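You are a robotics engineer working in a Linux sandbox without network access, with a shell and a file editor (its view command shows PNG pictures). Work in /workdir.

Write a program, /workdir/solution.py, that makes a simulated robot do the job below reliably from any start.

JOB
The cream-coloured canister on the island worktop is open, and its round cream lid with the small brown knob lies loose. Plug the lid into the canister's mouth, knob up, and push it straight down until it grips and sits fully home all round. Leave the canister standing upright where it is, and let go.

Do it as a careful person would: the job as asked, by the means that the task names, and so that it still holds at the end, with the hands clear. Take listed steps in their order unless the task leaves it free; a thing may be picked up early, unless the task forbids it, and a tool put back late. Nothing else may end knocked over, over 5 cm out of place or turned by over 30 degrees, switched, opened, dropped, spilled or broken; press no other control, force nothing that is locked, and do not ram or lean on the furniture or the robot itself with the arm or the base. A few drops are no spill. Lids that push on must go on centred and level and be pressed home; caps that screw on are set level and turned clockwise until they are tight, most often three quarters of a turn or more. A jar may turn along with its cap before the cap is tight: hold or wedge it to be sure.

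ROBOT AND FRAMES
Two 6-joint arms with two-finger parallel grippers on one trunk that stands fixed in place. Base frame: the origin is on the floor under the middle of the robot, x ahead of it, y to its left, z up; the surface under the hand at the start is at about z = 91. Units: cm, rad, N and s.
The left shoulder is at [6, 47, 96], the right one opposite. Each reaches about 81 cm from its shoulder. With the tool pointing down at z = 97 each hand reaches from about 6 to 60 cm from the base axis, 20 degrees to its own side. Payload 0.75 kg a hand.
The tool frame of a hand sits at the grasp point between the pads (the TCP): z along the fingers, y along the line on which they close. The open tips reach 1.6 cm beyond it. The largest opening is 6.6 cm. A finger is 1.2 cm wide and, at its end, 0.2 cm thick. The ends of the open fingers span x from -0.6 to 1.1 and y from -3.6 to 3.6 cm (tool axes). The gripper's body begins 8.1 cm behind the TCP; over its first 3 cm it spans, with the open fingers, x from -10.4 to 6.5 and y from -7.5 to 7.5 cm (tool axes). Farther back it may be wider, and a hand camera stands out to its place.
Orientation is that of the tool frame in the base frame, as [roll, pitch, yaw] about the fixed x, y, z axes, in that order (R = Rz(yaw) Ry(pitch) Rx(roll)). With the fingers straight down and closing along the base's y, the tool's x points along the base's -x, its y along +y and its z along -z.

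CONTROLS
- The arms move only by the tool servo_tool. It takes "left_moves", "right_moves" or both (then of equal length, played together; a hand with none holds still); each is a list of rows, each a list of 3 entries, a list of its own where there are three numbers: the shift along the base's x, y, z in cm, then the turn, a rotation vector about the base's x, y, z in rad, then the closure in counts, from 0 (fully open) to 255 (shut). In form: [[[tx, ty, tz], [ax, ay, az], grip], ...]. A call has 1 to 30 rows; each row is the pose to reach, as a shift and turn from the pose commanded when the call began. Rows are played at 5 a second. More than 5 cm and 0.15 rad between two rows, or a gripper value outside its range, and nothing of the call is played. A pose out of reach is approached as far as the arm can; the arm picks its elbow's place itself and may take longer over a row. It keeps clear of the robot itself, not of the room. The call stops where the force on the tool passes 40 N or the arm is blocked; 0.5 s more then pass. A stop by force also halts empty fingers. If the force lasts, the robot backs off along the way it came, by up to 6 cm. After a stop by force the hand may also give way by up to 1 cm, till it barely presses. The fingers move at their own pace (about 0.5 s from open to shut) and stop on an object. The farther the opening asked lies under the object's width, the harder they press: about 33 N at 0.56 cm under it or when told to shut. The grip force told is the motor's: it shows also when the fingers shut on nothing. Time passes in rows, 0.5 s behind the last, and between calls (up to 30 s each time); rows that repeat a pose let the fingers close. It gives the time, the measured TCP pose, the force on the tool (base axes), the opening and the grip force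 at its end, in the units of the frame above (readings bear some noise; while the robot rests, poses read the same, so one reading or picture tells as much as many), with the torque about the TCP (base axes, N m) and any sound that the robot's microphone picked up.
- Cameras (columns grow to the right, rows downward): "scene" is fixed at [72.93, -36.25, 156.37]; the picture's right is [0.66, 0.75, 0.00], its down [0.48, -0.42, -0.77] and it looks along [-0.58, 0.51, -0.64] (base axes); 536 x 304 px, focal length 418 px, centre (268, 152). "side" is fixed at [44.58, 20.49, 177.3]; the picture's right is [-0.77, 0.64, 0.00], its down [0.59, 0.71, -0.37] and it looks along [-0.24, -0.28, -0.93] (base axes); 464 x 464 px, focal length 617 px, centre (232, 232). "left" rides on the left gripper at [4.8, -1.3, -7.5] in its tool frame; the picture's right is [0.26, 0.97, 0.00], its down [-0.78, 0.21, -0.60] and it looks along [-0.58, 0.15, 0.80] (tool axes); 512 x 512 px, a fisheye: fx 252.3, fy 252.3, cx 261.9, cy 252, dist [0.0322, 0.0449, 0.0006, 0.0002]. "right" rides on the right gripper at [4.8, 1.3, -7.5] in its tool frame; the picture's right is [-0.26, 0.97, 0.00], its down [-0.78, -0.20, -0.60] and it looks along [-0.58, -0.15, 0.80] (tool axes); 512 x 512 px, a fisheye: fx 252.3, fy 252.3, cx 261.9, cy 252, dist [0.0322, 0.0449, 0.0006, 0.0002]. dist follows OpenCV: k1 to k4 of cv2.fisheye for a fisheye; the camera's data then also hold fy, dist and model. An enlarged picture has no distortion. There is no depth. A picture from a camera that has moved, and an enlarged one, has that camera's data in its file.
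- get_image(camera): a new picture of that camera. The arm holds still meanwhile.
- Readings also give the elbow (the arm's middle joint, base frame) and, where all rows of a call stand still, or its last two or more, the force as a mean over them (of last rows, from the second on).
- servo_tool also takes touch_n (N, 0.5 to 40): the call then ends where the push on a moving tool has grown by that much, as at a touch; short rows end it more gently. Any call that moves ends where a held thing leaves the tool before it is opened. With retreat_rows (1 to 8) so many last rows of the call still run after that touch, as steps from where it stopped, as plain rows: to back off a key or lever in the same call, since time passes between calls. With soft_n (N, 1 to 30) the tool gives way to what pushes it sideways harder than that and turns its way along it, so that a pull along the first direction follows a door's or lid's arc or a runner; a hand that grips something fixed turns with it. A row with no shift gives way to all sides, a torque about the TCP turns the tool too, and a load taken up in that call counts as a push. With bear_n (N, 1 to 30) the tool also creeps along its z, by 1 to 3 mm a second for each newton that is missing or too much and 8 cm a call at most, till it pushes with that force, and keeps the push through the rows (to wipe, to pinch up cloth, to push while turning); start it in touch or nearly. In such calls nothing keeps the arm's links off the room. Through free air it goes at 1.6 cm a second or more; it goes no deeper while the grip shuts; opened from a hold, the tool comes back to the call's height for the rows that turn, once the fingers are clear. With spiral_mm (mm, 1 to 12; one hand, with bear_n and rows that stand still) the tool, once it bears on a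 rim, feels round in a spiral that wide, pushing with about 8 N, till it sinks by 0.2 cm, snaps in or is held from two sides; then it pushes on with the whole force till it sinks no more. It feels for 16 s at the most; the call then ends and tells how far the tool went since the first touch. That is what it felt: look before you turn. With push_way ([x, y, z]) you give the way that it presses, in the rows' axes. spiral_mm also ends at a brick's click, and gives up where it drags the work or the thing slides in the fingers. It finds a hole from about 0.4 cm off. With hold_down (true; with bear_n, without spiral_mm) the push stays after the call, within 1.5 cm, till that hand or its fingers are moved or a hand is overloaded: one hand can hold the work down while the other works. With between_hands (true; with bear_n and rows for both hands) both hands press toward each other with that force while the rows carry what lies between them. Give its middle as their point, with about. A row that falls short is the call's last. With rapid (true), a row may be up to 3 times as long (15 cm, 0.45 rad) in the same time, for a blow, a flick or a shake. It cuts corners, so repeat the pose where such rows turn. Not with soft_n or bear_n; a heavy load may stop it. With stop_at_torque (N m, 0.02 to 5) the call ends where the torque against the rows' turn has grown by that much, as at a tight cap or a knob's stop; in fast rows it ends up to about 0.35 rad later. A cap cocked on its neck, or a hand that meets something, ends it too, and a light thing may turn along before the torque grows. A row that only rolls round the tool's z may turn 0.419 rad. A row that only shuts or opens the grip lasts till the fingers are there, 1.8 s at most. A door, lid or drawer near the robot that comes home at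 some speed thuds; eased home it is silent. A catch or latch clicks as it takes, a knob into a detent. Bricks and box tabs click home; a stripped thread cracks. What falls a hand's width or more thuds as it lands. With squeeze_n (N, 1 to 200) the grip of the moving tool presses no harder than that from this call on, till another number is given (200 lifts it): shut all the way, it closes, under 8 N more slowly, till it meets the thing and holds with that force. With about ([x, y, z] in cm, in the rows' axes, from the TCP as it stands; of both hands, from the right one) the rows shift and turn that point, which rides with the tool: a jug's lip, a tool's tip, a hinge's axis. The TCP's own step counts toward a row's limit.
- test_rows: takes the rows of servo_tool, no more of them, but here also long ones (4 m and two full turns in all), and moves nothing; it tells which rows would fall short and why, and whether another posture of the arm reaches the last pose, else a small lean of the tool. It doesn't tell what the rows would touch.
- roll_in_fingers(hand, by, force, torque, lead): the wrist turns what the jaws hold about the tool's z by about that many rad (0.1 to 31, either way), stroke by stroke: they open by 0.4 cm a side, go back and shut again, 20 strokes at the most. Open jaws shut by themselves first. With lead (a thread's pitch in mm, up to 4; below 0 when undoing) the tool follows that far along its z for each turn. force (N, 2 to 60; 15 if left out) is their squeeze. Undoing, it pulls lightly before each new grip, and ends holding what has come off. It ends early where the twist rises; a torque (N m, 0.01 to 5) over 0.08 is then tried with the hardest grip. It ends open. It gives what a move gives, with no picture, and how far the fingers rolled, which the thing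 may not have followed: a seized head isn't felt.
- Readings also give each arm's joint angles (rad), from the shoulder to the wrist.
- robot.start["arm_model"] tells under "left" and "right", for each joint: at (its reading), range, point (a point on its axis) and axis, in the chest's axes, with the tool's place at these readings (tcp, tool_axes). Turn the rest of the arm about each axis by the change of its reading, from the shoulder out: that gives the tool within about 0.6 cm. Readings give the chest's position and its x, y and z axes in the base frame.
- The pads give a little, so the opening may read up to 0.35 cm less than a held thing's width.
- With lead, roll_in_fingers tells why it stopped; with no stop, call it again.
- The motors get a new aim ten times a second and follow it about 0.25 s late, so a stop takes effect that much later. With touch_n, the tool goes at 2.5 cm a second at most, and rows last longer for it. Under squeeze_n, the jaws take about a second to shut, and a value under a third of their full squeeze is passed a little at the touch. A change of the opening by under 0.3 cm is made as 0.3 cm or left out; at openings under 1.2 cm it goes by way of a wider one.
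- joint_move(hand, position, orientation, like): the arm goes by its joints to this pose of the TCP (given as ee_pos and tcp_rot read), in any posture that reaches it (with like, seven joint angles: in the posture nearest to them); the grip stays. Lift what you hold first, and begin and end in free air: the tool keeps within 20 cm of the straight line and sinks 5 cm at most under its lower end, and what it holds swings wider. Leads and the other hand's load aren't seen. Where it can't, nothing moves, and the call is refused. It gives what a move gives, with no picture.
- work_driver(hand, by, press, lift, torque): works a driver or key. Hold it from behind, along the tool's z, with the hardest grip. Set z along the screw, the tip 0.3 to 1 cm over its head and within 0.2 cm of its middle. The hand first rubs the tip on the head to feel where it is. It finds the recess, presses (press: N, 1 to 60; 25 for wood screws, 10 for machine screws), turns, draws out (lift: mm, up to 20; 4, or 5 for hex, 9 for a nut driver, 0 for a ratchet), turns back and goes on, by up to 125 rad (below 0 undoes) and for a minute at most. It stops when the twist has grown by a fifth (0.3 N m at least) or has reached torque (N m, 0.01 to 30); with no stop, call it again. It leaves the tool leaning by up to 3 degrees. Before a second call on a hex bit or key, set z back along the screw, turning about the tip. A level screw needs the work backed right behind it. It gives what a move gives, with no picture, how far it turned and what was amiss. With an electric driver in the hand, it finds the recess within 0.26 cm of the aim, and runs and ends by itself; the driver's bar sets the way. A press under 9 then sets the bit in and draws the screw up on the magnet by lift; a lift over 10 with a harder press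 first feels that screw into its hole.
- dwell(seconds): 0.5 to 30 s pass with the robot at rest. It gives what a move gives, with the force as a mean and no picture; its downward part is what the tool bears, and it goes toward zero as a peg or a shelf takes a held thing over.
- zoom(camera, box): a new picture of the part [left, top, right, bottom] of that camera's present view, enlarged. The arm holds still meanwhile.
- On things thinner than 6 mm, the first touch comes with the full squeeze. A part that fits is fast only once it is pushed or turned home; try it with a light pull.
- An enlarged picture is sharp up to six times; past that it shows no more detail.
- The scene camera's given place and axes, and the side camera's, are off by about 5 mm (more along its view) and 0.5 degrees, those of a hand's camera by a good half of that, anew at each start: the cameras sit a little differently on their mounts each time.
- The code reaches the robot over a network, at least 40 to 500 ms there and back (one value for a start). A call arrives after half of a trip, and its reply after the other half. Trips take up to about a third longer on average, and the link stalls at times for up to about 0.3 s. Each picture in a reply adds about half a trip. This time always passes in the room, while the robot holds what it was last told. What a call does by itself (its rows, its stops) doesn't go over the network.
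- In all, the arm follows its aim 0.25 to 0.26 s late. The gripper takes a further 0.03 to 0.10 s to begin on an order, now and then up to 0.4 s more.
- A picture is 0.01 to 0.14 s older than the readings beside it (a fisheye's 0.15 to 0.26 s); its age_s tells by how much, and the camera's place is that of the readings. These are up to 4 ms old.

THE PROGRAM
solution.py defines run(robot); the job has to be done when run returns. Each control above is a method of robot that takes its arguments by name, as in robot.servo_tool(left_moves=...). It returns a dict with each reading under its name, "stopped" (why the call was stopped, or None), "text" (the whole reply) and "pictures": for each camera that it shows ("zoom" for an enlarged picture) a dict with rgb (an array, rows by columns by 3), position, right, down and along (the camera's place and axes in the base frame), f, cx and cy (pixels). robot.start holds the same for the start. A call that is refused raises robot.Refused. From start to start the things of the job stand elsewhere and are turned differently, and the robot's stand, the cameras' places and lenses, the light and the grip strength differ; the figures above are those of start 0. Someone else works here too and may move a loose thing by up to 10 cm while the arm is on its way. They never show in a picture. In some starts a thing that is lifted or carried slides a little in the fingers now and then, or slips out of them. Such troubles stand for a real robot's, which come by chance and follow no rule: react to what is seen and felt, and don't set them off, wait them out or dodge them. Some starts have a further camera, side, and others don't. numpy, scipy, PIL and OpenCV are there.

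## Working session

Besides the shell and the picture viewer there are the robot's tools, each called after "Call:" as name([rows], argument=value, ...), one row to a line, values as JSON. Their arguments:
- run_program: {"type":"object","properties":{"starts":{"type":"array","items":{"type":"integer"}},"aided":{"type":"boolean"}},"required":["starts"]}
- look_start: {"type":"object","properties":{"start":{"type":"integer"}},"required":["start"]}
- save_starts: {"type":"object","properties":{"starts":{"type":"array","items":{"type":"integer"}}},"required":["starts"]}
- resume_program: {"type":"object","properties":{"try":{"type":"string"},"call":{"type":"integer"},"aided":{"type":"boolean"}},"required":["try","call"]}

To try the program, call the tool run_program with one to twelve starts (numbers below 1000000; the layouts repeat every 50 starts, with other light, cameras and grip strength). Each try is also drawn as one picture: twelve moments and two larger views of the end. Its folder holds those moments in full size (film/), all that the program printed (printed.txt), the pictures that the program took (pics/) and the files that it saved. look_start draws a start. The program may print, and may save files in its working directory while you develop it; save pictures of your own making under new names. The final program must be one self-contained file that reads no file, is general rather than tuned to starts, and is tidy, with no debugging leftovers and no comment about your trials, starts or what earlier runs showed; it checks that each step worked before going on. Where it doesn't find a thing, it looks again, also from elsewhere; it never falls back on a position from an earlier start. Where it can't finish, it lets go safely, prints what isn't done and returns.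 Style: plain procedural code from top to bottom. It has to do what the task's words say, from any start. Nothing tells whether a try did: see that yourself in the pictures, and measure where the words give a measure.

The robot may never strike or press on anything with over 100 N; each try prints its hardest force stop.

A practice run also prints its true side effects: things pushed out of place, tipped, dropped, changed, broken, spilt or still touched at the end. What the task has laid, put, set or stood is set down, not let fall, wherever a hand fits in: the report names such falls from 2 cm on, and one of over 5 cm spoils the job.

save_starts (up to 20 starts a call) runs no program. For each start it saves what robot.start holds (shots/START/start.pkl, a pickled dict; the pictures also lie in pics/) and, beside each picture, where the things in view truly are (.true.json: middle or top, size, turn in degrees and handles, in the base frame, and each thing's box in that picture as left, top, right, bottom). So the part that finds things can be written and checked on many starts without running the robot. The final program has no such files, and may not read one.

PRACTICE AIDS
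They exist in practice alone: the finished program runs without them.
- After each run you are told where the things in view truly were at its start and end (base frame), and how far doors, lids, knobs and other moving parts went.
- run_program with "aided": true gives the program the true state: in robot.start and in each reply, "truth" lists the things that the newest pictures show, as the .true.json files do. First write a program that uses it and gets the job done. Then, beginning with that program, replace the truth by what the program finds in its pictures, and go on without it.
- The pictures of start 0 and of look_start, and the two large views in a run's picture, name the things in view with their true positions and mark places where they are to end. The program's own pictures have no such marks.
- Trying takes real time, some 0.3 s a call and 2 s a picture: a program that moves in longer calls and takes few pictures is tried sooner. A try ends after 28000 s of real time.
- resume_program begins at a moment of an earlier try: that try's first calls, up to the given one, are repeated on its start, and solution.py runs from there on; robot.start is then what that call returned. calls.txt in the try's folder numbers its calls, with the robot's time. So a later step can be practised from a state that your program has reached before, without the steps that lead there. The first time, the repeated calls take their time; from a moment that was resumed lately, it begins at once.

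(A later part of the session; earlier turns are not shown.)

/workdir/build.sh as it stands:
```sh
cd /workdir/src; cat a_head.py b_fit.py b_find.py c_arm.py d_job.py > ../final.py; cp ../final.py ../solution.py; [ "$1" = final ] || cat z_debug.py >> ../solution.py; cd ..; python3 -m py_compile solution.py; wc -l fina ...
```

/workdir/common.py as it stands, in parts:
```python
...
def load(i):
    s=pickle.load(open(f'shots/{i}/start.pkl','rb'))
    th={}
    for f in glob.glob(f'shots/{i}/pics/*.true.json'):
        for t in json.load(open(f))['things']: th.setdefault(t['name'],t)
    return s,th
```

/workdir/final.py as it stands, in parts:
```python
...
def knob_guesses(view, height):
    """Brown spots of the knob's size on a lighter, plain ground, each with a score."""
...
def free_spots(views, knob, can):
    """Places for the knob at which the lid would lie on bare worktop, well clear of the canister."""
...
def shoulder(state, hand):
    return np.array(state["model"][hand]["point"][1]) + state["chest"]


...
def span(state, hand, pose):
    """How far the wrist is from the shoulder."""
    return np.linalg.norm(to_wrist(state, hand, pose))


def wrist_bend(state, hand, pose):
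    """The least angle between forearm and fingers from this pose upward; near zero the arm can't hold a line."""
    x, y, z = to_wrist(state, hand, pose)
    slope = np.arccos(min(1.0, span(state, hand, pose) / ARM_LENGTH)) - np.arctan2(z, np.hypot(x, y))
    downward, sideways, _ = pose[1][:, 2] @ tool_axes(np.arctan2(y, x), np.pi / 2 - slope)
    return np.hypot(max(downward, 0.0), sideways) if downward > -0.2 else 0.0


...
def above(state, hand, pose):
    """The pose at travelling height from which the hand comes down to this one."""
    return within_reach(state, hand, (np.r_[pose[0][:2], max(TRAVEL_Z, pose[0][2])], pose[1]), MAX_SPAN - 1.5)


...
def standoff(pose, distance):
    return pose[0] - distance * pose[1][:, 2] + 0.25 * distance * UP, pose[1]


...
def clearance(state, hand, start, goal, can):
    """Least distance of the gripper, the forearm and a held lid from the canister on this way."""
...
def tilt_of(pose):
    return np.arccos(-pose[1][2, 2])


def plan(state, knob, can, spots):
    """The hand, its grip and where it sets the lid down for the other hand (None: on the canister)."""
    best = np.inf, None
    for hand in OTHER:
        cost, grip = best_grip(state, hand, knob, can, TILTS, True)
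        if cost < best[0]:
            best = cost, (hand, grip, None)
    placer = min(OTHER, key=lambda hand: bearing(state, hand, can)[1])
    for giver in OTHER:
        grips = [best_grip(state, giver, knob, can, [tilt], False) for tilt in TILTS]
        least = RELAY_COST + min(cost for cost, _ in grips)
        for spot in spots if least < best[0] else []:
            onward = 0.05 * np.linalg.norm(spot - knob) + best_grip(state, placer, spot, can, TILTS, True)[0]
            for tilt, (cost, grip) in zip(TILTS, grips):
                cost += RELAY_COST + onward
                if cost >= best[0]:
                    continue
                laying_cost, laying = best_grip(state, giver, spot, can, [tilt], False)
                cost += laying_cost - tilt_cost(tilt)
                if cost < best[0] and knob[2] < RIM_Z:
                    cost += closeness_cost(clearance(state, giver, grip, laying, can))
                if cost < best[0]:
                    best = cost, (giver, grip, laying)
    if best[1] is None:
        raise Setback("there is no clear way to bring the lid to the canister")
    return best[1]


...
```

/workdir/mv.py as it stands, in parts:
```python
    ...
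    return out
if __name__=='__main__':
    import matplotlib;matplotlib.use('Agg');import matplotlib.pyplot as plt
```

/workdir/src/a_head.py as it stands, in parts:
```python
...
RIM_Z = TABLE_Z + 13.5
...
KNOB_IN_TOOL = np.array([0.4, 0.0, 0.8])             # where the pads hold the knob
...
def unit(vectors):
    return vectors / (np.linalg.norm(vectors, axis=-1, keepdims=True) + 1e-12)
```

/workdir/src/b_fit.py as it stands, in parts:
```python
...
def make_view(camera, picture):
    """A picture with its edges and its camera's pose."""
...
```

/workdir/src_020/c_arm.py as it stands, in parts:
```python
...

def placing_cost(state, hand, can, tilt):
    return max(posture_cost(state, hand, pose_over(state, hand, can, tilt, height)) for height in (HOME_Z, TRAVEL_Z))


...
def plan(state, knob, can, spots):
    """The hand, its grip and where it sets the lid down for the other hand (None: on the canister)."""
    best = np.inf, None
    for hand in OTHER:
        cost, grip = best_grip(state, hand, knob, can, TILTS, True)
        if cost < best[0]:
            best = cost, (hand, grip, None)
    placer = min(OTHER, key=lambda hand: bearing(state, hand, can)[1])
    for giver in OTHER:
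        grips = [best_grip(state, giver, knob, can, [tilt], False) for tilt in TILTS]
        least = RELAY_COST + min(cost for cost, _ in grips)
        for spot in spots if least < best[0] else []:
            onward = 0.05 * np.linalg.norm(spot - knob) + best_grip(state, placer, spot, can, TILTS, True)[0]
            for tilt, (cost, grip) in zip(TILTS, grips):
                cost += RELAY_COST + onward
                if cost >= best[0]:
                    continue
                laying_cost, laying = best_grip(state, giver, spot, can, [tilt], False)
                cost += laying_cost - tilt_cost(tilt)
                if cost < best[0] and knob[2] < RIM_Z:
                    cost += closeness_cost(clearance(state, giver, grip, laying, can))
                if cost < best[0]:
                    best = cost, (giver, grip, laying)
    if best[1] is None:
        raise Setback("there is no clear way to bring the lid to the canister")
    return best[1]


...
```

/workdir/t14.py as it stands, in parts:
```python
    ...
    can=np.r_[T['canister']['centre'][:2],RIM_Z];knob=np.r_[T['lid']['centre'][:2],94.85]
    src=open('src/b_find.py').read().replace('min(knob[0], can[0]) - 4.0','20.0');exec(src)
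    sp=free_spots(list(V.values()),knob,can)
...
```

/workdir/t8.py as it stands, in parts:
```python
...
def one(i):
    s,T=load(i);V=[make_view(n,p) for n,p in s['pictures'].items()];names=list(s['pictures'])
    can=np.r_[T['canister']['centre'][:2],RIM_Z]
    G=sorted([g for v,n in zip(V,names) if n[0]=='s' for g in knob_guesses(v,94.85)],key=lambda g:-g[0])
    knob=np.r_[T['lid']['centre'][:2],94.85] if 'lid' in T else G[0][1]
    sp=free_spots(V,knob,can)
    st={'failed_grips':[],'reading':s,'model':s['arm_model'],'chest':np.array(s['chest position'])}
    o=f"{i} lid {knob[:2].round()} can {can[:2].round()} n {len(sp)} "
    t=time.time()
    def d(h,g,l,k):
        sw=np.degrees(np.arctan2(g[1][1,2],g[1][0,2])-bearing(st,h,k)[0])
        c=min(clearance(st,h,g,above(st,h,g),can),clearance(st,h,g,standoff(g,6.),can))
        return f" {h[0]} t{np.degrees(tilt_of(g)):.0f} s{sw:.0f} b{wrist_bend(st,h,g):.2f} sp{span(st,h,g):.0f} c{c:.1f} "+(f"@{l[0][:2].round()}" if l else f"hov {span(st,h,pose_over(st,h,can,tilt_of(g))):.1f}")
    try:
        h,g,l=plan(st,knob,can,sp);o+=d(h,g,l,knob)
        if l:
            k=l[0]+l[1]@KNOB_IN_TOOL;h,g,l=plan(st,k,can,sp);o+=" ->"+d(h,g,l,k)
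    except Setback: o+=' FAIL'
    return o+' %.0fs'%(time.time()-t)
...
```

View /workdir/my/m.png

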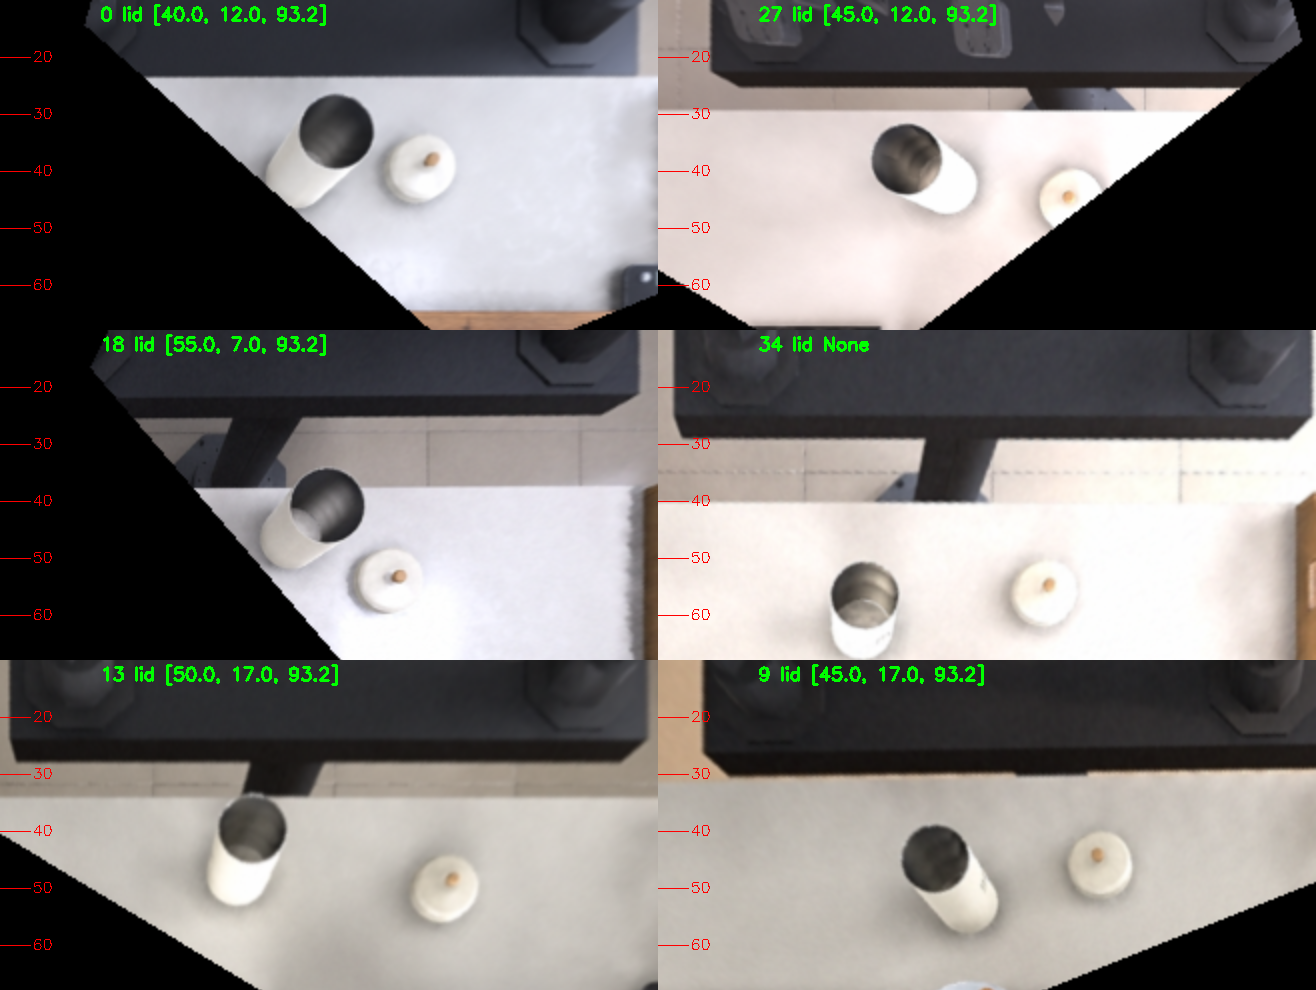

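```bash
cd /workdir; cat mv.py | head -20; cat > t35.py <<'E'
from mv import *
import multiprocessing as mp,sys,pickle,os
def prep(i):
    s,T=load(i);V=[make_view(n,p) for n,p in s['pictures'].items()];names=list(s['pictures'])
    can=np.r_[T['canister']['centre'][:2],RIM_Z]
    G=sorted([g for v,n in zip(V,names) if n[0]=='s' for g in knob_guesses(v,94.85)],key=lambda g:-g[0])
    knob=np.r_[T['lid']['centre'][:2],94.85] if 'lid' in T else G[0][1]
    return knob,can,free_spots(V,knob,can),{'failed_grips':[],'reading':None,'model':s['arm_model'],'chest':np.array(s['chest position'])}
if not os.path.exists('my/prep.pkl'): pickle.dump([prep(i) for i in range(50)],open('my/prep.pkl','wb'))
PREP=pickle.load(open('my/prep.pkl','rb'))
K=[1.0]
def within_reach(state, hand, pose, limit):
    place, axes = pose
    for _ in range(80):
        if span(state, hand, (place, axes)) <= limit: break
        place = place + 0.5 * unit((shoulder(state, hand) - place) * [K[0], 1, 0])
    return place, axes
import mv as _m; _m.within_reach=within_reach
def one(a):
    i,K[0]=a;knob,can,sp,st=PREP[i]
    try:
        h,g,l=plan(st,knob,can,sp);k=knob;relay=l is not None
        if l: k=l[0]+l[1]@KNOB_IN_TOOL;h,g,l=plan(st,k,can,sp)
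        ab=above(st,h,g);top=(ab[0]+ab[1]@KNOB_IN_TOOL)[0]-knob[0]
        c=min(clearance(st,h,g,ab,can),clearance(st,h,g,standoff(g,6.),can))
        return i,relay,l is not None,top,c,np.degrees(tilt_of(g)),wrist_bend(st,h,g),k[0]-knob[0]
    except Setback: return i,9,9,0,0,0,0,0
if __name__=='__main__':
  for k in (1.0,0.5,0.3,0.1):
    with mp.Pool(2) as P: R=np.array(P.map(one,[(i,k) for i in range(50)]),float)
    print(k,'relays',R[:,1].sum(),'again',R[:,2].sum(),'top',np.sort(R[:,3])[:10].round(1),'clear',np.sort(R[:,4])[:8].round(1),'tilt',R[:,5].mean().round(1),'bend',R[:,6].min().round(2))
E
python3 t35.py
```

```text
from vt import *
exec(open('src/c_arm.py').read())
def moves(run):
    D=data(run);out=[]
    for m in D['mov']:
        h=m['hand'];r={}
        for k in('before','after'):
            st={'model':D['model'],'chest':np.array(D['chest']),'reading':{h+'_'+a:b for a,b in m[k].items()}}
            p,R=tool_pose(st,h);q=inverse(st,h,p,R);J=forward(st,h,q)[2].copy();J[:3]/=100
            r[k]=dict(q=q,qr=np.array(m[k]['joint angles'])[JOINTS],p=p,R=R,J=J,tau=-J.T@np.r_[m[k]['ft_force'],m[k]['wrist_torque']],st=st)
        b=r['before'];order=inverse(b['st'],h,b['p']+m['shift'],turn(m['turn'])@b['R'])-b['q']
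        out.append(dict(m,order=order,moved=r['after']['q']-b['q'],t0=b['tau'],t1=r['after']['tau'],b=b,a=r['after']))
    return out
if __name__=='__main__':
    import matplotlib;matplotlib.use('Agg');import matplotlib.pyplot as plt
1.0 relays 20.0 again 0.0 top [-13.8 -12.1 -12.  -11.4 -10.5 -10.3 -10.3 -10.3 -10.2 -10.2] clear [3.3 3.4 3.5 3.5 3.7 4.  4.  4. ] tilt 49.1 bend 0.39
0.5 relays 21.0 again 0.0 top [-11.9 -11.  -10.6 -10.5  -9.3  -9.2  -9.1  -9.1  -8.8  -8.7] clear [2.2 3.2 3.3 3.6 3.8 3.9 3.9 3.9] tilt 48.8 bend 0.39
0.3 relays 22.0 again 0.0 top [-10.7  -9.9  -9.9  -9.8  -9.7  -8.7  -8.7  -8.6  -8.6  -8.5] clear [1.1 3.2 3.3 3.4 3.4 3.6 3.6 3.7] tilt 49.0 bend 0.38
0.1 relays 25.0 again 0.0 top [-9.9 -9.  -9.  -9.  -9.  -9.  -8.9 -8.1 -8.1 -8.1] clear [2.9 3.2 3.7 4.1 4.1 4.1 4.1 4.1] tilt 48.5 bend 0.36
```

```bash
cd /workdir; cat > t36.py <<'E'
from t35 import *
import t35
def two(a):
    i,K[0],lim=a;knob,can,sp,st=PREP[i];sp=[s for s in sp if s[0]>knob[0]-lim]
    try:
        h,g,l=plan(st,knob,can,sp);k=knob;relay=l is not None
        if l: k=l[0]+l[1]@KNOB_IN_TOOL;h,g,l=plan(st,k,can,sp)
        ab=above(st,h,g);kk=ab[0]+ab[1]@KNOB_IN_TOOL
        c=min(clearance(st,h,g,ab,can),clearance(st,h,g,standoff(g,6.),can))
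        return i,relay,l is not None,kk[0]-knob[0],c,np.degrees(tilt_of(g)),wrist_bend(st,h,g),np.linalg.norm((kk-can)[:2])-10.9,span(st,h,g)
    except Setback: return i,9,9,0,0,0,0,0,0
for k,lim in ((1,9.5),(1,8),(1,7),(1,5.5),(.6,9.5),(.6,8),(.6,7)):
    with mp.Pool(2) as P: R=np.array(P.map(two,[(i,k,lim) for i in range(50)]),float)
    f=lambda j,n=5:' '.join('%.1f(%d)'%(R[i,j],i) for i in np.argsort(R[:,j])[:n])
    print(k,lim,'relays',R[:,1].sum(),'again',R[:,2].sum(),'top',f(3),'| clear',f(4,4),'| beside',f(7,4),'| bend',R[:,6].min().round(2),'tilt',R[:,5].max())
E
python3 t36.py
```

```text
1 9.5 relays 20.0 again 0.0 top -13.8(18) -12.1(13) -12.0(17) -11.4(11) -10.5(27) | clear 3.3(18) 3.4(3) 3.5(8) 3.5(48) | beside 3.0(0) 4.2(43) 4.5(18) 4.7(25) | bend 0.39 tilt 64.0
1 8 relays 20.0 again 0.0 top -11.7(11) -11.7(18) -10.5(27) -10.3(26) -10.3(14) | clear 3.1(18) 3.4(3) 3.5(8) 3.5(48) | beside 2.3(18) 3.0(0) 4.2(43) 4.7(25) | bend 0.39 tilt 64.0
1 7 relays 20.0 again 0.0 top -11.7(11) -10.3(14) -10.2(36) -9.9(12) -9.9(16) | clear 0.9(18) 3.4(3) 3.5(8) 3.5(48) | beside 3.0(0) 3.6(18) 3.9(27) 4.2(43) | bend 0.39 tilt 64.0
1 5.5 relays 20.0 again 0.0 top -9.9(18) -8.9(34) -8.8(11) -8.4(14) -8.3(38) | clear 0.9(18) 3.0(11) 3.4(3) 3.5(8) | beside 3.0(0) 3.4(42) 3.6(18) 4.0(27) | bend 0.39 tilt 64.0
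0.6 9.5 relays 21.0 again 0.0 top -12.4(18) -10.9(13) -10.8(17) -10.4(11) -9.6(27) | clear 2.4(18) 3.3(48) 3.3(8) 3.6(15) | beside 3.2(18) 3.3(0) 3.9(25) 4.2(43) | bend 0.39 tilt 64.0
0.6 8 relays 21.0 again 0.0 top -10.6(18) -9.6(27) -9.4(11) -9.4(26) -9.4(42) | clear 0.9(18) 3.3(48) 3.3(8) 3.6(15) | beside -1.2(18) 3.3(0) 3.9(25) 4.2(43) | bend 0.39 tilt 64.0
0.6 7 relays 28.0 again 9.0 top -9.4(11) -9.2(17) -9.1(36) -9.0(14) -8.8(16) | clear 0.0(18) 3.0(3) 3.3(48) 3.3(8) | beside 0.0(18) 3.0(27) 3.3(0) 3.9(25) | bend 0.0 tilt 64.0
```

```bash
cd /workdir; cat > t37.py <<'E'
from t35 import *
import t35,mv as M
src=open('src/b_find.py').read();a=src.index('def plan(')
W=[0,6]
exec(src[a:].replace("onward = 0.05 * np.linalg.norm(spot - knob) +","onward = W[0]*max(0,knob[0]-spot[0]-W[1]) + 0.05 * np.linalg.norm(spot - knob) +"))
def two(a):
    i,n,W[0],W[1]=a;knob,can,sp,st=PREP[i];rg=np.random.default_rng(n*100+i);e=np.r_[rg.normal(0,.7,2),0]
    sp=[s+e for s in sp if s[0]+e[0]>knob[0]-9.5]
    try:
        h,g,l=plan(st,knob,can,sp);k=knob;relay=l is not None
        if l: k=l[0]+l[1]@KNOB_IN_TOOL;h,g,l=plan(st,k,can,sp)
        ab=above(st,h,g);kk=ab[0]+ab[1]@KNOB_IN_TOOL
        c=min(clearance(st,h,g,ab,can),clearance(st,h,g,standoff(g,6.),can))
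        return i,relay,l is not None,kk[0]-knob[0],c,np.degrees(tilt_of(g)),wrist_bend(st,h,g),np.linalg.norm((kk-can)[:2])-10.9,span(st,h,g)
    except Setback: return i,9,9,0,0,0,0,0,0
IDS=[9,11,12,13,14,16,17,18,20,26,27,31,32,34,36,37,38,42,45,46]
for w in ((0,6),(.3,5),(.6,5),(.5,3)):
    with mp.Pool(2) as P: R=np.array(P.map(two,[(i,n,*w) for i in IDS for n in range(3)]),float)
    f=lambda j,n=7:' '.join('%.1f(%d)'%(R[i,j],R[i,0]) for i in np.argsort(R[:,j])[:n])
    print(w,'relays',R[:,1].sum(),'again',R[:,2].sum(),'mean top %.1f'%R[:,3].mean(),f(3),'| clear',f(4,5),'| bend',R[:,6].min().round(2),'span %.1f'%R[:,8].mean())
E
time python3 t37.py
```

```text
Traceback (most recent call last):
  File "/workdir/t37.py", line 3, in <module>
    src=open('src/b_find.py').read();a=src.index('def plan(')
                                       ~~~~~~~~~^^^^^^^^^^^^^
ValueError: substring not found

real	0m0.266s
user	0m0.407s
sys	0m0.043s
```

```bash
cd /workdir; grep -n "^def plan" src/*.py; python3 - <<'E'
s=open('t37.py').read()
s=s.replace("src=open('src/b_find.py').read();a=src.index('def plan(')","src=open('src/c_arm.py').read();a=src.index('def plan(');src=src[:src.index('def joint_angles')]")
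open('t37.py','w').write(s)
E
time python3 t37.py
```

```text
src/c_arm.py:190:def plan(state, knob, can, spots):
(0, 6) relays 60.0 again 0.0 mean top -9.1 -13.1(18) -12.7(11) -12.6(17) -12.6(11) -12.5(18) -12.3(11) -12.1(27) | clear 1.8(18) 2.5(18) 3.5(18) 3.8(17) 3.9(14) | bend 0.39 span 53.8
(0.3, 5) relays 60.0 again 0.0 mean top -8.0 -13.1(18) -12.6(11) -12.5(18) -12.0(18) -10.8(11) -10.4(11) -9.8(17) | clear 1.8(18) 2.5(18) 3.5(18) 3.8(13) 3.9(27) | bend 0.38 span 54.0
(0.6, 5) relays 60.0 again 0.0 mean top -7.9 -13.1(18) -12.5(18) -12.0(18) -10.8(11) -10.4(11) -9.8(17) -9.5(17) | clear 1.8(18) 2.5(18) 3.3(11) 3.5(18) 3.8(13) | bend 0.38 span 54.1
(0.5, 3) relays 53.0 again 0.0 mean top -6.1 -13.1(18) -12.5(18) -12.0(18) -10.8(11) -10.4(11) -9.3(11) -7.7(14) | clear 1.8(18) 2.5(42) 2.5(42) 2.5(42) 2.5(18) | bend 0.38 span 53.5
real	2m42.790s
user	5m13.274s
sys	0m0.087s
```

```bash
cd /workdir; cp solution.py solution_022.py; python3 - <<'E'
p='src/c_arm.py';s=open(p).read()
s=s.replace('''def placing_cost(''','''def shifting_cost(knob, spot):
    """Far spots cost more, and so do those toward the worktop's front edge."""
    return 0.05 * np.linalg.norm(spot - knob) + 0.6 * max(0.0, knob[0] - spot[0] - 5.0)


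def placing_cost(''')
s=s.replace("onward = 0.05 * np.linalg.norm(spot - knob) + best_grip","onward = shifting_cost(knob, spot) + best_grip")
open(p,'w').write(s)
E
sh build.sh final; diff solution_022.py solution.py
```

```text
1169 final.py
553a554,558
> def shifting_cost(knob, spot):
>     """Far spots cost more, and so do those toward the worktop's front edge."""
>     return 0.05 * np.linalg.norm(spot - knob) + 0.6 * max(0.0, knob[0] - spot[0] - 5.0)
> 
> 
591c596
<             onward = 0.05 * np.linalg.norm(spot - knob) + best_grip(state, placer, spot, can, TILTS, True)[0]
---
>             onward = shifting_cost(knob, spot) + best_grip(state, placer, spot, can, TILTS, True)[0]
```

Call:
run_program(starts=[361,362,363,364,366,367,368,376,377,386,392,396])

```text
start 361: the program ran to its end; ended at 179 s after 175 calls; force stops 0; side effects: none; picture: runs/023_start361/film.png
truly, at the start (base frame, cm): canister middle [38.1, -14.6, 97.7], turned -1.0 degrees; lid middle [50.0, 12.0, 93.2], turned 180.0 degrees
truly, at the end (base frame, cm): canister middle [38.1, -14.6, 97.7], turned -1.0 degrees; lid middle [38.1, -14.6, 105.3], turned 178.0 degrees
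The lid is home on the canister.

start 362: the program ran to its end; ended at 215 s after 247 calls; force stops 0; side effects: none; picture: runs/023_start362/film.png
truly, at the start (base frame, cm): canister middle [52.9, -20.1, 97.7], turned -34.0 degrees; lid middle [50.0, 12.0, 93.2], turned 180.0 degrees
truly, at the end (base frame, cm): canister middle [52.9, -20.0, 97.7], turned -33.0 degrees; lid middle [52.9, -20.0, 105.4], turned 146.0 degrees
The lid is home on the canister.

start 363: the program ran to its end; ended at 175 s after 171 calls; force stops 0; side effects: none; picture: runs/023_start363/film.png
truly, at the start (base frame, cm): canister middle [47.4, -18.8, 97.7], turned -9.0 degrees; lid middle [50.0, 17.0, 93.2], turned 180.0 degrees
truly, at the end (base frame, cm): canister middle [47.4, -18.8, 97.7], turned -9.0 degrees; lid middle [47.4, -18.8, 105.3], turned 148.0 degrees
truly, parts that move: kitchen scale tare button slides from 0 (shut) to 2 (open) mm: -0 at the start, -0 to -0 on the way, -0 at the end
The lid is home on the canister.

start 364: the program ran to its end; ended at 243 s after 293 calls; force stops 0; side effects: none; picture: runs/023_start364/film.png
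truly, at the start (base frame, cm): canister middle [49.0, -13.7, 97.7], turned 160.0 degrees; lid middle [50.0, 12.0, 93.2], turned 180.0 degrees; pinch bowl middle [55.0, -90.8, 93.1], turned -180.0 degrees
truly, at the end (base frame, cm): canister middle [48.9, -13.7, 97.7], turned 160.0 degrees; lid middle [48.9, -13.7, 105.3], turned -168.0 degrees
Setback: a move was stopped: stopped in row 6 (right hand): the held thing left the tool; the commanded pose is now the measured one.
Setback: a move was stopped: stopped in row 7 (right hand): the held thing left the tool; the commanded pose is now the measured one.
The lid is home on the canister.

start 366: the program ran to its end; ended at 144 s after 169 calls; force stops 0; side effects: none; picture: runs/023_start366/film.png
truly, at the start (base frame, cm): canister middle [46.6, -19.9, 97.7], turned 145.0 degrees; lid middle [50.0, 12.0, 93.2], turned 180.0 degrees; wooden tray middle [49.8, 79.5, 94.1], turned -90.0 degrees
truly, at the end (base frame, cm): canister middle [46.6, -19.9, 97.7], turned 145.0 degrees; lid middle [46.6, -19.9, 105.3], turned 156.0 degrees
truly, parts that move: kitchen scale tare button slides from 0 (shut) to 2 (open) mm: -0 at the start, -0 to -0 on the way, -0 at the end
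The lid is home on the canister.

start 367: the program ran to its end; ended at 150 s after 183 calls; force stops 0; side effects: none; picture: runs/023_start367/film.png
truly, at the start (base frame, cm): canister middle [39.0, -17.8, 97.7], turned -77.0 degrees; lid middle [50.0, 12.0, 93.2], turned 180.0 degrees
truly, at the end (base frame, cm): canister middle [39.0, -17.8, 97.7], turned -78.0 degrees; lid middle [39.0, -17.8, 105.3], turned 177.0 degrees
The lid is home on the canister.

start 368: the program ran to its end; ended at 135 s after 165 calls; force stops 0; side effects: none; picture: runs/023_start368/film.png
truly, at the start (base frame, cm): canister middle [47.4, -9.3, 97.7], turned -140.0 degrees; lid middle [55.0, 7.0, 93.2], turned 180.0 degrees
truly, at the end (base frame, cm): canister middle [47.4, -9.3, 97.7], turned -139.0 degrees; lid middle [47.4, -9.3, 105.3], turned 179.0 degrees
The lid is home on the canister.

start 376: the program ran to its end; ended at 147 s after 159 calls; force stops 0; side effects: none; picture: runs/023_start376/film.png
truly, at the start (base frame, cm): canister middle [45.9, -9.1, 97.7], turned 114.0 degrees; lid middle [45.0, 17.0, 93.2], turned 180.0 degrees
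truly, at the end (base frame, cm): canister middle [46.0, -9.0, 97.7], turned 114.0 degrees; lid middle [46.0, -9.0, 105.3], turned 166.0 degrees; kitchen scale tare button middle [63.9, 54.0, 92.9], slid to -0.0 (shut 0.0, open 0.2)
truly, parts that move: kitchen scale tare button slides from 0 (shut) to 2 (open) mm: -0 at the start, -0 to -0 on the way, -0 at the end
The lid is home on the canister.

start 377: the program ran to its end; ended at 193 s after 189 calls; force stops 0; side effects: none; picture: runs/023_start377/film.png
truly, at the start (base frame, cm): canister middle [41.8, -10.3, 97.7], turned -111.0 degrees; lid middle [45.0, 12.0, 93.2], turned 180.0 degrees
truly, at the end (base frame, cm): canister middle [41.8, -10.3, 97.7], turned -111.0 degrees; lid middle [41.8, -10.3, 105.3], turned -171.0 degrees; kitchen scale tare button middle [63.9, 49.0, 92.9], slid to -0.0 (shut 0.0, open 0.2)
truly, parts that move: kitchen scale tare button slides from 0 (shut) to 2 (open) mm: -0 at the start, -0 to -0 on the way, -0 at the end
The lid is home on the canister.

start 386: the program ran to its end; ended at 181 s after 192 calls; force stops 0; side effects: none; picture: runs/023_start386/film.png
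truly, at the start (base frame, cm): canister middle [49.2, -24.0, 97.7], turned -100.0 degrees; wooden tray middle [49.8, 79.5, 94.1], turned -90.0 degrees
truly, at the end (base frame, cm): canister middle [49.2, -24.0, 97.7], turned -100.0 degrees; lid middle [49.2, -24.0, 105.3], turned 146.0 degrees
truly, parts that move: kitchen scale tare button slides from 0 (shut) to 2 (open) mm: -0 at the start, -0 to -0 on the way, -0 at the end
The lid is home on the canister.

start 392: the program ran to its end; ended at 187 s after 217 calls; force stops 0; side effects: none; picture: runs/023_start392/film.png
truly, at the start (base frame, cm): canister middle [44.4, -11.0, 97.7], turned 32.0 degrees; lid middle [45.0, 7.0, 93.2], turned 180.0 degrees
truly, at the end (base frame, cm): canister middle [44.4, -11.0, 97.7], turned 32.0 degrees; lid middle [44.4, -11.0, 105.3], turned -164.0 degrees; kitchen scale tare button middle [63.9, 44.0, 92.9], slid to -0.0 (shut 0.0, open 0.2); wooden tray middle [44.8, 74.5, 94.1], turned -90.0 degrees
truly, parts that move: kitchen scale tare button slides from 0 (shut) to 2 (open) mm: -0 at the start, -0 to -0 on the way, -0 at the end
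Setback: a move was stopped: stopped in row 7 (right hand): the held thing left the tool; the commanded pose is now the measured one.
The lid is home on the canister.

start 396: the program ran to its end; ended at 207 s after 168 calls; force stops 0; side effects: none; picture: runs/023_start396/film.png
truly, at the start (base frame, cm): canister middle [55.7, -10.1, 97.7], turned 172.0 degrees; lid middle [50.0, 17.0, 93.2], turned 180.0 degrees; pinch bowl middle [55.0, -85.8, 93.1], turned -180.0 degrees
truly, at the end (base frame, cm): canister middle [55.7, -10.2, 97.7], turned 172.0 degrees; lid middle [55.7, -10.2, 105.3], turned 152.0 degrees
truly, parts that move: kitchen scale tare button slides from 0 (shut) to 2 (open) mm: -0 at the start, -0 to -0 on the way, -0 at the end
The lid is home on the canister.
```

```bash
cd /workdir; cat runs/023_start362/printed.txt; tail -n 110 runs/023_start362/calls.txt | awk '{printf "%s:%s:%s ", $1,$2,substr($4,1,5)}'; echo; ls runs/023_start362/pics | tail -24; ls runs/023_start362/film
```

```text
The lid is home on the canister.
138:118.3:dwell 139:118.4:zoom 140:118.6:zoom 141:118.7:zoom 142:119.7:servo 143:120.8:dwell 144:120.9:zoom 145:121.1:zoom 146:121.3:zoom 147:122.2:servo 148:123.3:dwell 149:123.4:zoom 150:123.6:zoom 151:123.8:zoom 152:127.4:servo 153:128.5:dwell 154:128.6:zoom 155:128.8:zoom 156:128.9:zoom 157:132.7:servo 158:133.6:servo 159:134.9:servo 160:136.0:servo 161:137.4:servo 162:138.8:servo 163:140.2:servo 164:141.3:dwell 165:141.4:zoom 166:141.6:zoom 167:141.7:zoom 168:143.0:dwell 169:144.1:dwell 170:144.2:get_i 171:144.4:get_i 172:144.7:zoom 173:144.8:zoom 174:146.1:zoom 175:147.0:zoom 176:147.2:zoom 177:150.2:servo 178:151.2:servo 179:152.3:dwell 180:152.4:get_i 181:152.6:get_i 182:152.8:get_i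 183:153.0:zoom 184:153.2:zoom 185:153.3:zoom 186:155.4:dwell 187:155.5:zoom 188:155.7:zoom 189:155.9:zoom 190:156.5:get_i 191:156.7:get_i 192:156.8:get_i 193:157.0:get_i 194:161.6:servo 195:164.4:servo 196:165.4:servo 197:166.5:dwell 198:166.6:get_i 199:168.5:servo 200:169.6:dwell 201:169.7:get_i 202:171.4:servo 203:172.5:dwell 204:172.6:get_i 205:173.8:servo 206:174.9:dwell 207:175.0:get_i 208:176.7:servo 209:177.5:servo 210:178.3:servo 211:179.1:servo 212:179.9:servo 213:180.8:servo 214:181.6:servo 215:182.4:servo 216:183.2:servo 217:184.0:servo 218:185.4:servo 219:186.8:servo 220:188.0:servo 221:189.0:servo 222:189.8:servo 223:191.3:servo 224:192.7:servo 225:193.8:dwell 226:194.9:dwell 227:195.0:get_i 228:195.2:get_i 229:195.5:zoom 230:195.6:zoom 231:197.0:zoom 232:198.0:zoom 233:198.2:zoom 234:201.2:servo 235:205.7:servo 236:206.8:dwell 237:206.9:get_i 238:207.1:get_i 239:207.2:get_i 240:207.4:zoom 241:207.6:zoom 242:207.8:zoom 243:209.7:dwell 244:209.8:zoom 245:210.0:zoom 246:210.2:zoom 247:215.2:servo 
254_zoom.json
254_zoom.png
255_zoom.json
255_zoom.png
256_zoom.json
256_zoom.png
261_left.json
261_left.png
262_scene.json
262_scene.png
263_side.json
263_side.png
264_zoom.json
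264_zoom.png
265_zoom.json
265_zoom.png
266_zoom.json
266_zoom.png
268_zoom.json
268_zoom.png
269_zoom.json
269_zoom.png
270_zoom.json
270_zoom.png
00_0s.png
01_12s.png
02_24s.png
03_46s.png
04_58s.png
05_75s.png
06_87s.png
07_109s.png
08_136s.png
09_153s.png
10_185s.png
11_215s.png
```

View /workdir/runs/023_start362/film.png

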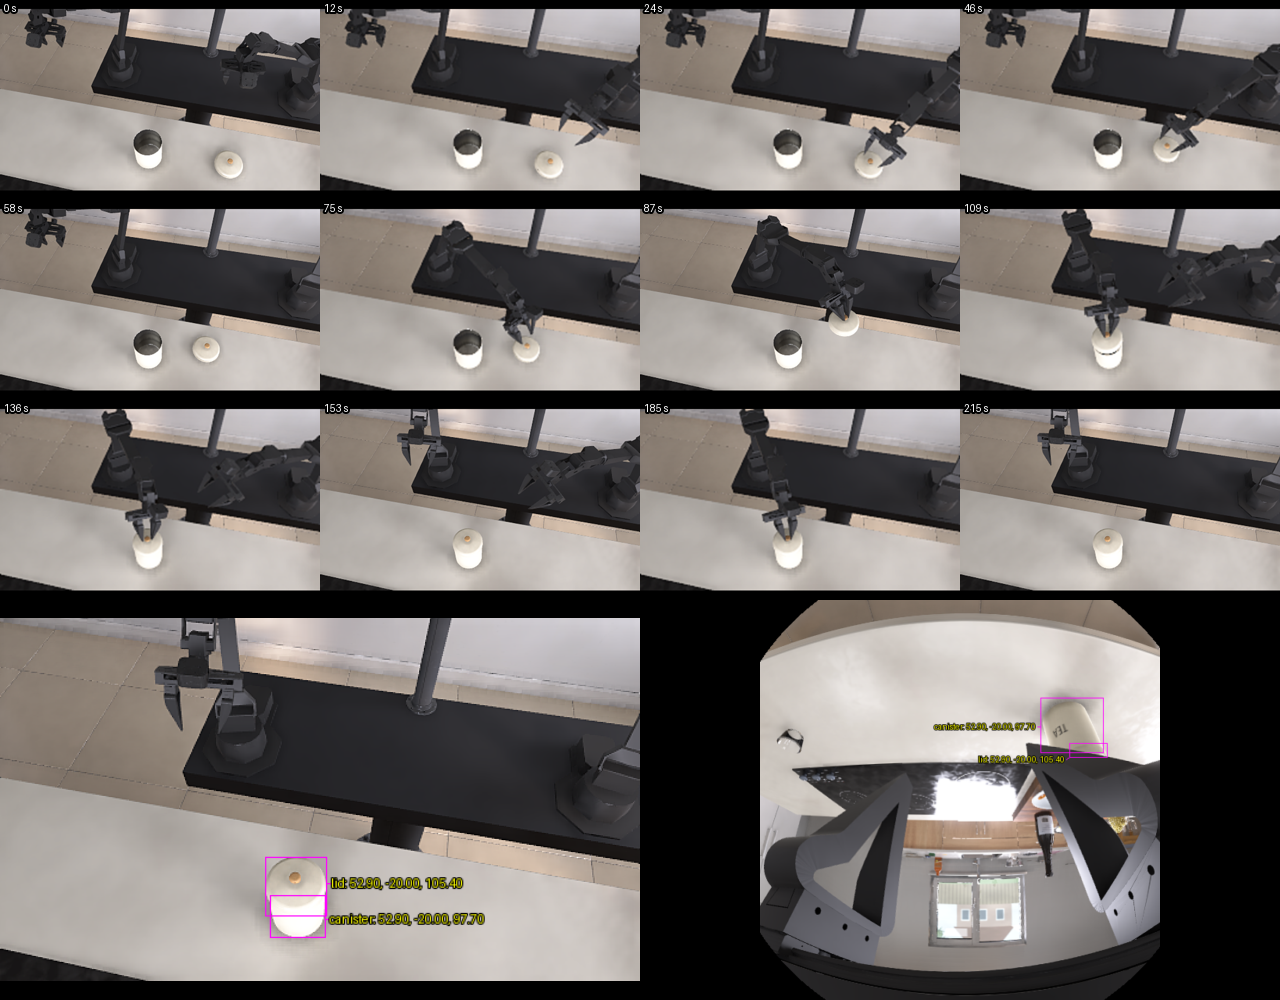

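```bash
cd /workdir; sed -n 150,160p runs/023_start362/calls.txt; cat > solution.py <<'E'
def run(robot):
    s = robot.start
    print({k: s.get(k) for k in ("t", "heard", "stopped", "right_ee_pos", "right_tcp_rot", "right_ft_force", "right_gripper_width")})
    r = robot.get_image(camera="side")
    print([t for t in r["truth"] if t["name"] == "lid"])
E
```

```text
150 123.6 s zoom
151 123.8 s zoom
152 127.4 s servo_tool
153 128.5 s dwell
154 128.6 s zoom
155 128.8 s zoom
156 128.9 s zoom
157 132.7 s servo_tool
158 133.6 s servo_tool
159 134.9 s servo_tool
160 136.0 s servo_tool
```

Call:
resume_program(try="023_start362", call=152, aided=true)

```text
start 362: the program ran to its end; ended at 128 s after 1 calls; force stops 0; side effects: canister/cap is still touched; picture: runs/024_start362/film.png
truly, at the start (base frame, cm): canister middle [52.9, -20.1, 97.7], turned -34.0 degrees; lid middle [50.0, 12.0, 93.2], turned 180.0 degrees
truly, at the end (base frame, cm): canister middle [52.9, -20.1, 97.7], turned -34.0 degrees; lid middle [52.9, -20.1, 105.7], turned 148.0 degrees; candied orange slice middle [76.0, -10.3, 96.3], turned -53.0 degrees; candied orange slice middle [75.0, -6.1, 97.1], turned 80.0 degrees; candied orange slice middle [76.2, -5.5, 96.4], turned 18.0 degrees; candied orange slice middle [80.0, -14.4, 96.1], turned -92.0 degrees; candied orange slice middle [80.0, -8.4, 95.6], turned -118.0 degrees; candied orange slice middle [83.5, -10.6, 95.6], turned -26.0 degrees; white plate middle [83.1, -8.7, 96.4], turned 180.0 degrees; candied orange slice middle [84.8, -15.4, 96.2], turned -161.0 degrees; candied orange slice middle [81.9, -4.8, 95.6], turned 175.0 degrees; candied orange slice middle [87.8, -7.6, 95.6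], turned 41.0 degrees; candied orange slice middle [86.8, -2.5, 96.3], turned 110.0 degrees
{'t': 127.4, 'heard': None, 'stopped': None, 'right_ee_pos': [52.76, -20.89, 107.89], 'right_tcp_rot': [-2.927, 0.653, -2.475], 'right_ft_force': [4.8, 3.3, 7.0], 'right_gripper_width': 1.88}
[{'name': 'lid', 'centre': [52.9, -20.1, 105.7], 'size': [11.2, 11.2, 4.4], 'yaw': 148.0, 'tilt': 1, 'foot_top_z': [103.4, 108.0], 'handles': [[52.9, -20.1, 107.4]]}]
```

Call:
resume_program(try="023_start362", call=157, aided=true)

```text
start 362: the program ran to its end; ended at 133 s after 1 calls; force stops 0; side effects: canister/cap is still touched; picture: runs/025_start362/film.png
truly, at the start (base frame, cm): canister middle [52.9, -20.1, 97.7], turned -34.0 degrees; lid middle [50.0, 12.0, 93.2], turned 180.0 degrees
truly, at the end (base frame, cm): canister middle [53.0, -20.1, 97.8], turned -34.0 degrees; lid middle [53.0, -20.1, 105.3], turned 148.0 degrees; candied orange slice middle [76.0, -10.3, 96.3], turned -53.0 degrees; candied orange slice middle [75.0, -6.1, 97.1], turned 80.0 degrees; candied orange slice middle [76.2, -5.5, 96.4], turned 18.0 degrees; candied orange slice middle [80.0, -14.4, 96.1], turned -92.0 degrees; candied orange slice middle [80.0, -8.4, 95.6], turned -118.0 degrees; candied orange slice middle [83.5, -10.6, 95.6], turned -26.0 degrees; white plate middle [83.1, -8.7, 96.4], turned 180.0 degrees; candied orange slice middle [84.8, -15.4, 96.2], turned -161.0 degrees; candied orange slice middle [81.9, -4.8, 95.6], turned 175.0 degrees; candied orange slice middle [87.8, -7.6, 95.6], turned 41.0 degrees; candied orange slice middle [86.8, -2.5, 96.3], turned 110.0 degrees
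{'t': 132.7, 'heard': 'snap', 'stopped': None, 'right_ee_pos': [52.86, -20.91, 107.5], 'right_tcp_rot': [-2.922, 0.658, -2.472], 'right_ft_force': [8.8, 5.8, 12.4], 'right_gripper_width': 1.88}
[{'name': 'lid', 'centre': [53.0, -20.1, 105.3], 'size': [11.2, 11.2, 4.4], 'yaw': 148.0, 'tilt': 1, 'foot_top_z': [103.0, 107.6], 'handles': [[53.0, -20.1, 107.1]]}]
```

Call:
resume_program(try="023_start362", call=217, aided=true)

```text
start 362: the program ran to its end; ended at 184 s after 1 calls; force stops 0; side effects: canister/cap is still touched; picture: runs/026_start362/film.png
truly, at the start (base frame, cm): canister middle [52.9, -20.1, 97.7], turned -34.0 degrees; lid middle [50.0, 12.0, 93.2], turned 180.0 degrees
truly, at the end (base frame, cm): canister middle [53.1, -20.1, 97.7], turned -34.0 degrees; lid middle [53.1, -20.1, 105.4], turned 145.0 degrees; candied orange slice middle [76.0, -10.3, 96.3], turned -53.0 degrees; candied orange slice middle [75.0, -6.1, 97.1], turned 80.0 degrees; candied orange slice middle [76.2, -5.5, 96.4], turned 18.0 degrees; candied orange slice middle [80.0, -14.4, 96.1], turned -92.0 degrees; candied orange slice middle [80.0, -8.4, 95.6], turned -118.0 degrees; candied orange slice middle [83.5, -10.6, 95.6], turned -26.0 degrees; candied orange slice middle [84.8, -15.4, 96.2], turned -161.0 degrees; white plate middle [83.1, -8.7, 96.4], turned 180.0 degrees; candied orange slice middle [81.9, -4.8, 95.6], turned 175.0 degrees; candied orange slice middle [87.8, -7.6, 95.6], turned 41.0 degrees; candied orange slice middle [86.8, -2.5, 96.3], turned 110.0 degrees
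{'t': 184.0, 'heard': None, 'stopped': None, 'right_ee_pos': [53.17, -21.31, 107.9], 'right_tcp_rot': [-3.105, 0.81, -2.604], 'right_ft_force': [17.7, 2.6, 34.1], 'right_gripper_width': 1.95}
[{'name': 'lid', 'centre': [53.1, -20.1, 105.4], 'size': [11.2, 11.2, 4.4], 'yaw': 145.0, 'tilt': 0, 'foot_top_z': [103.2, 107.6], 'handles': [[53.1, -20.1, 107.1]]}]
```

```bash
cd /workdir; cat > solution.py <<'E'
def run(robot):
    s = robot.start
    print({k: s.get(k) for k in ("t", "heard", "stopped", "right_ee_pos", "right_tcp_rot", "right_ft_force", "right_gripper_width")})
    r = robot.zoom(camera="scene", box=[220, 190, 275, 275])
    print([t for t in r["truth"] if t["name"] in ("lid", "canister")])
E
```

```text
(no output)
```

Call:
resume_program(try="023_start362", call=158, aided=true)

```text
start 362: the program ran to its end; ended at 134 s after 1 calls; force stops 0; side effects: canister/cap is still touched; picture: runs/027_start362/film.png
truly, at the start (base frame, cm): canister middle [52.9, -20.1, 97.7], turned -34.0 degrees; lid middle [50.0, 12.0, 93.2], turned 180.0 degrees
truly, at the end (base frame, cm): canister middle [53.0, -20.1, 97.8], turned -34.0 degrees; lid middle [53.0, -20.1, 105.3], turned 148.0 degrees; candied orange slice middle [76.0, -10.3, 96.3], turned -53.0 degrees; candied orange slice middle [75.0, -6.1, 97.1], turned 80.0 degrees; candied orange slice middle [76.2, -5.5, 96.4], turned 18.0 degrees; candied orange slice middle [80.0, -14.4, 96.1], turned -92.0 degrees; candied orange slice middle [80.0, -8.4, 95.6], turned -118.0 degrees; candied orange slice middle [83.5, -10.6, 95.6], turned -26.0 degrees; white plate middle [83.1, -8.7, 96.4], turned 180.0 degrees; candied orange slice middle [84.8, -15.4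, 96.2], turned -161.0 degrees; candied orange slice middle [81.9, -4.8, 95.6], turned 175.0 degrees; candied orange slice middle [87.8, -7.6, 95.6], turned 41.0 degrees; candied orange slice middle [86.8, -2.5, 96.3], turned 110.0 degrees
{'t': 133.6, 'heard': None, 'stopped': None, 'right_ee_pos': [52.87, -20.96, 107.48], 'right_tcp_rot': [-2.915, 0.669, -2.466], 'right_ft_force': [8.9, 6.0, 15.1], 'right_gripper_width': 1.88}
[{'name': 'canister', 'centre': [53.0, -20.1, 97.8], 'size': [10.6, 10.6, 13.5], 'yaw': -34.0, 'tilt': 0, 'foot_top_z': [91.0, 104.6]}, {'name': 'lid', 'centre': [53.0, -20.1, 105.3], 'size': [11.2, 11.2, 4.4], 'yaw': 148.0, 'tilt': 1, 'foot_top_z': [103.1, 107.6], 'handles': [[53.0, -20.1, 107.1]]}]
```

Call:
resume_program(try="023_start362", call=159, aided=true)

```text
start 362: the program ran to its end; ended at 135 s after 1 calls; force stops 0; side effects: canister/cap is still touched; picture: runs/028_start362/film.png
truly, at the start (base frame, cm): canister middle [52.9, -20.1, 97.7], turned -34.0 degrees; lid middle [50.0, 12.0, 93.2], turned 180.0 degrees
truly, at the end (base frame, cm): canister middle [52.9, -20.1, 97.8], turned -34.0 degrees; lid middle [52.9, -20.0, 105.3], turned 148.0 degrees; candied orange slice middle [76.0, -10.3, 96.3], turned -53.0 degrees; candied orange slice middle [75.0, -6.1, 97.1], turned 80.0 degrees; candied orange slice middle [76.2, -5.5, 96.4], turned 18.0 degrees; candied orange slice middle [80.0, -14.4, 96.1], turned -92.0 degrees; candied orange slice middle [80.0, -8.4, 95.6], turned -118.0 degrees; candied orange slice middle [83.5, -10.6, 95.6], turned -26.0 degrees; candied orange slice middle [84.8, -15.4, 96.2], turned -161.0 degrees; white plate middle [83.1, -8.7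, 96.4], turned 180.0 degrees; candied orange slice middle [81.9, -4.8, 95.6], turned 175.0 degrees; candied orange slice middle [87.8, -7.6, 95.6], turned 41.0 degrees; candied orange slice middle [86.8, -2.5, 96.3], turned 110.0 degrees
{'t': 134.9, 'heard': None, 'stopped': None, 'right_ee_pos': [53.1, -21.41, 107.68], 'right_tcp_rot': [-2.913, 0.676, -2.475], 'right_ft_force': [4.9, 1.0, 9.5], 'right_gripper_width': 3.39}
[{'name': 'canister', 'centre': [52.9, -20.1, 97.8], 'size': [10.6, 10.6, 13.5], 'yaw': -34.0, 'tilt': 0, 'foot_top_z': [91.0, 104.6]}, {'name': 'lid', 'centre': [52.9, -20.0, 105.3], 'size': [11.2, 11.2, 4.4], 'yaw': 148.0, 'tilt': 0, 'foot_top_z': [103.1, 107.6], 'handles': [[52.9, -20.0, 107.1]]}]
```

Call:
resume_program(try="023_start362", call=160, aided=true)

```text
start 362: the program ran to its end; ended at 136 s after 1 calls; force stops 0; side effects: none; picture: runs/029_start362/film.png
truly, at the start (base frame, cm): canister middle [52.9, -20.1, 97.7], turned -34.0 degrees; lid middle [50.0, 12.0, 93.2], turned 180.0 degrees
truly, at the end (base frame, cm): canister middle [52.9, -20.1, 97.7], turned -34.0 degrees; lid middle [52.9, -20.1, 105.3], turned 148.0 degrees; candied orange slice middle [76.0, -10.3, 96.3], turned -53.0 degrees; candied orange slice middle [75.0, -6.1, 97.1], turned 80.0 degrees; candied orange slice middle [76.2, -5.5, 96.4], turned 18.0 degrees; candied orange slice middle [80.0, -14.4, 96.1], turned -92.0 degrees; candied orange slice middle [80.0, -8.4, 95.6], turned -118.0 degrees; candied orange slice middle [83.5, -10.6, 95.6], turned -26.0 degrees; candied orange slice middle [84.8, -15.4, 96.2], turned -161.0 degrees; white plate middle [83.1, -8.7, 96.4], turned 180.0 degrees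; candied orange slice middle [81.9, -4.8, 95.6], turned 175.0 degrees; candied orange slice middle [87.8, -7.6, 95.6], turned 41.0 degrees; candied orange slice middle [86.8, -2.5, 96.3], turned 110.0 degrees
{'t': 136.0, 'heard': None, 'stopped': None, 'right_ee_pos': [52.69, -21.15, 107.78], 'right_tcp_rot': [-2.927, 0.653, -2.48], 'right_ft_force': [-14.2, -10.0, -7.1], 'right_gripper_width': 3.48}
[{'name': 'canister', 'centre': [52.9, -20.1, 97.7], 'size': [10.6, 10.6, 13.5], 'yaw': -34.0, 'tilt': 0, 'foot_top_z': [91.0, 104.5]}, {'name': 'lid', 'centre': [52.9, -20.1, 105.3], 'size': [11.2, 11.2, 4.4], 'yaw': 148.0, 'tilt': 0, 'foot_top_z': [103.1, 107.5], 'handles': [[52.9, -20.1, 107.0]]}]
```

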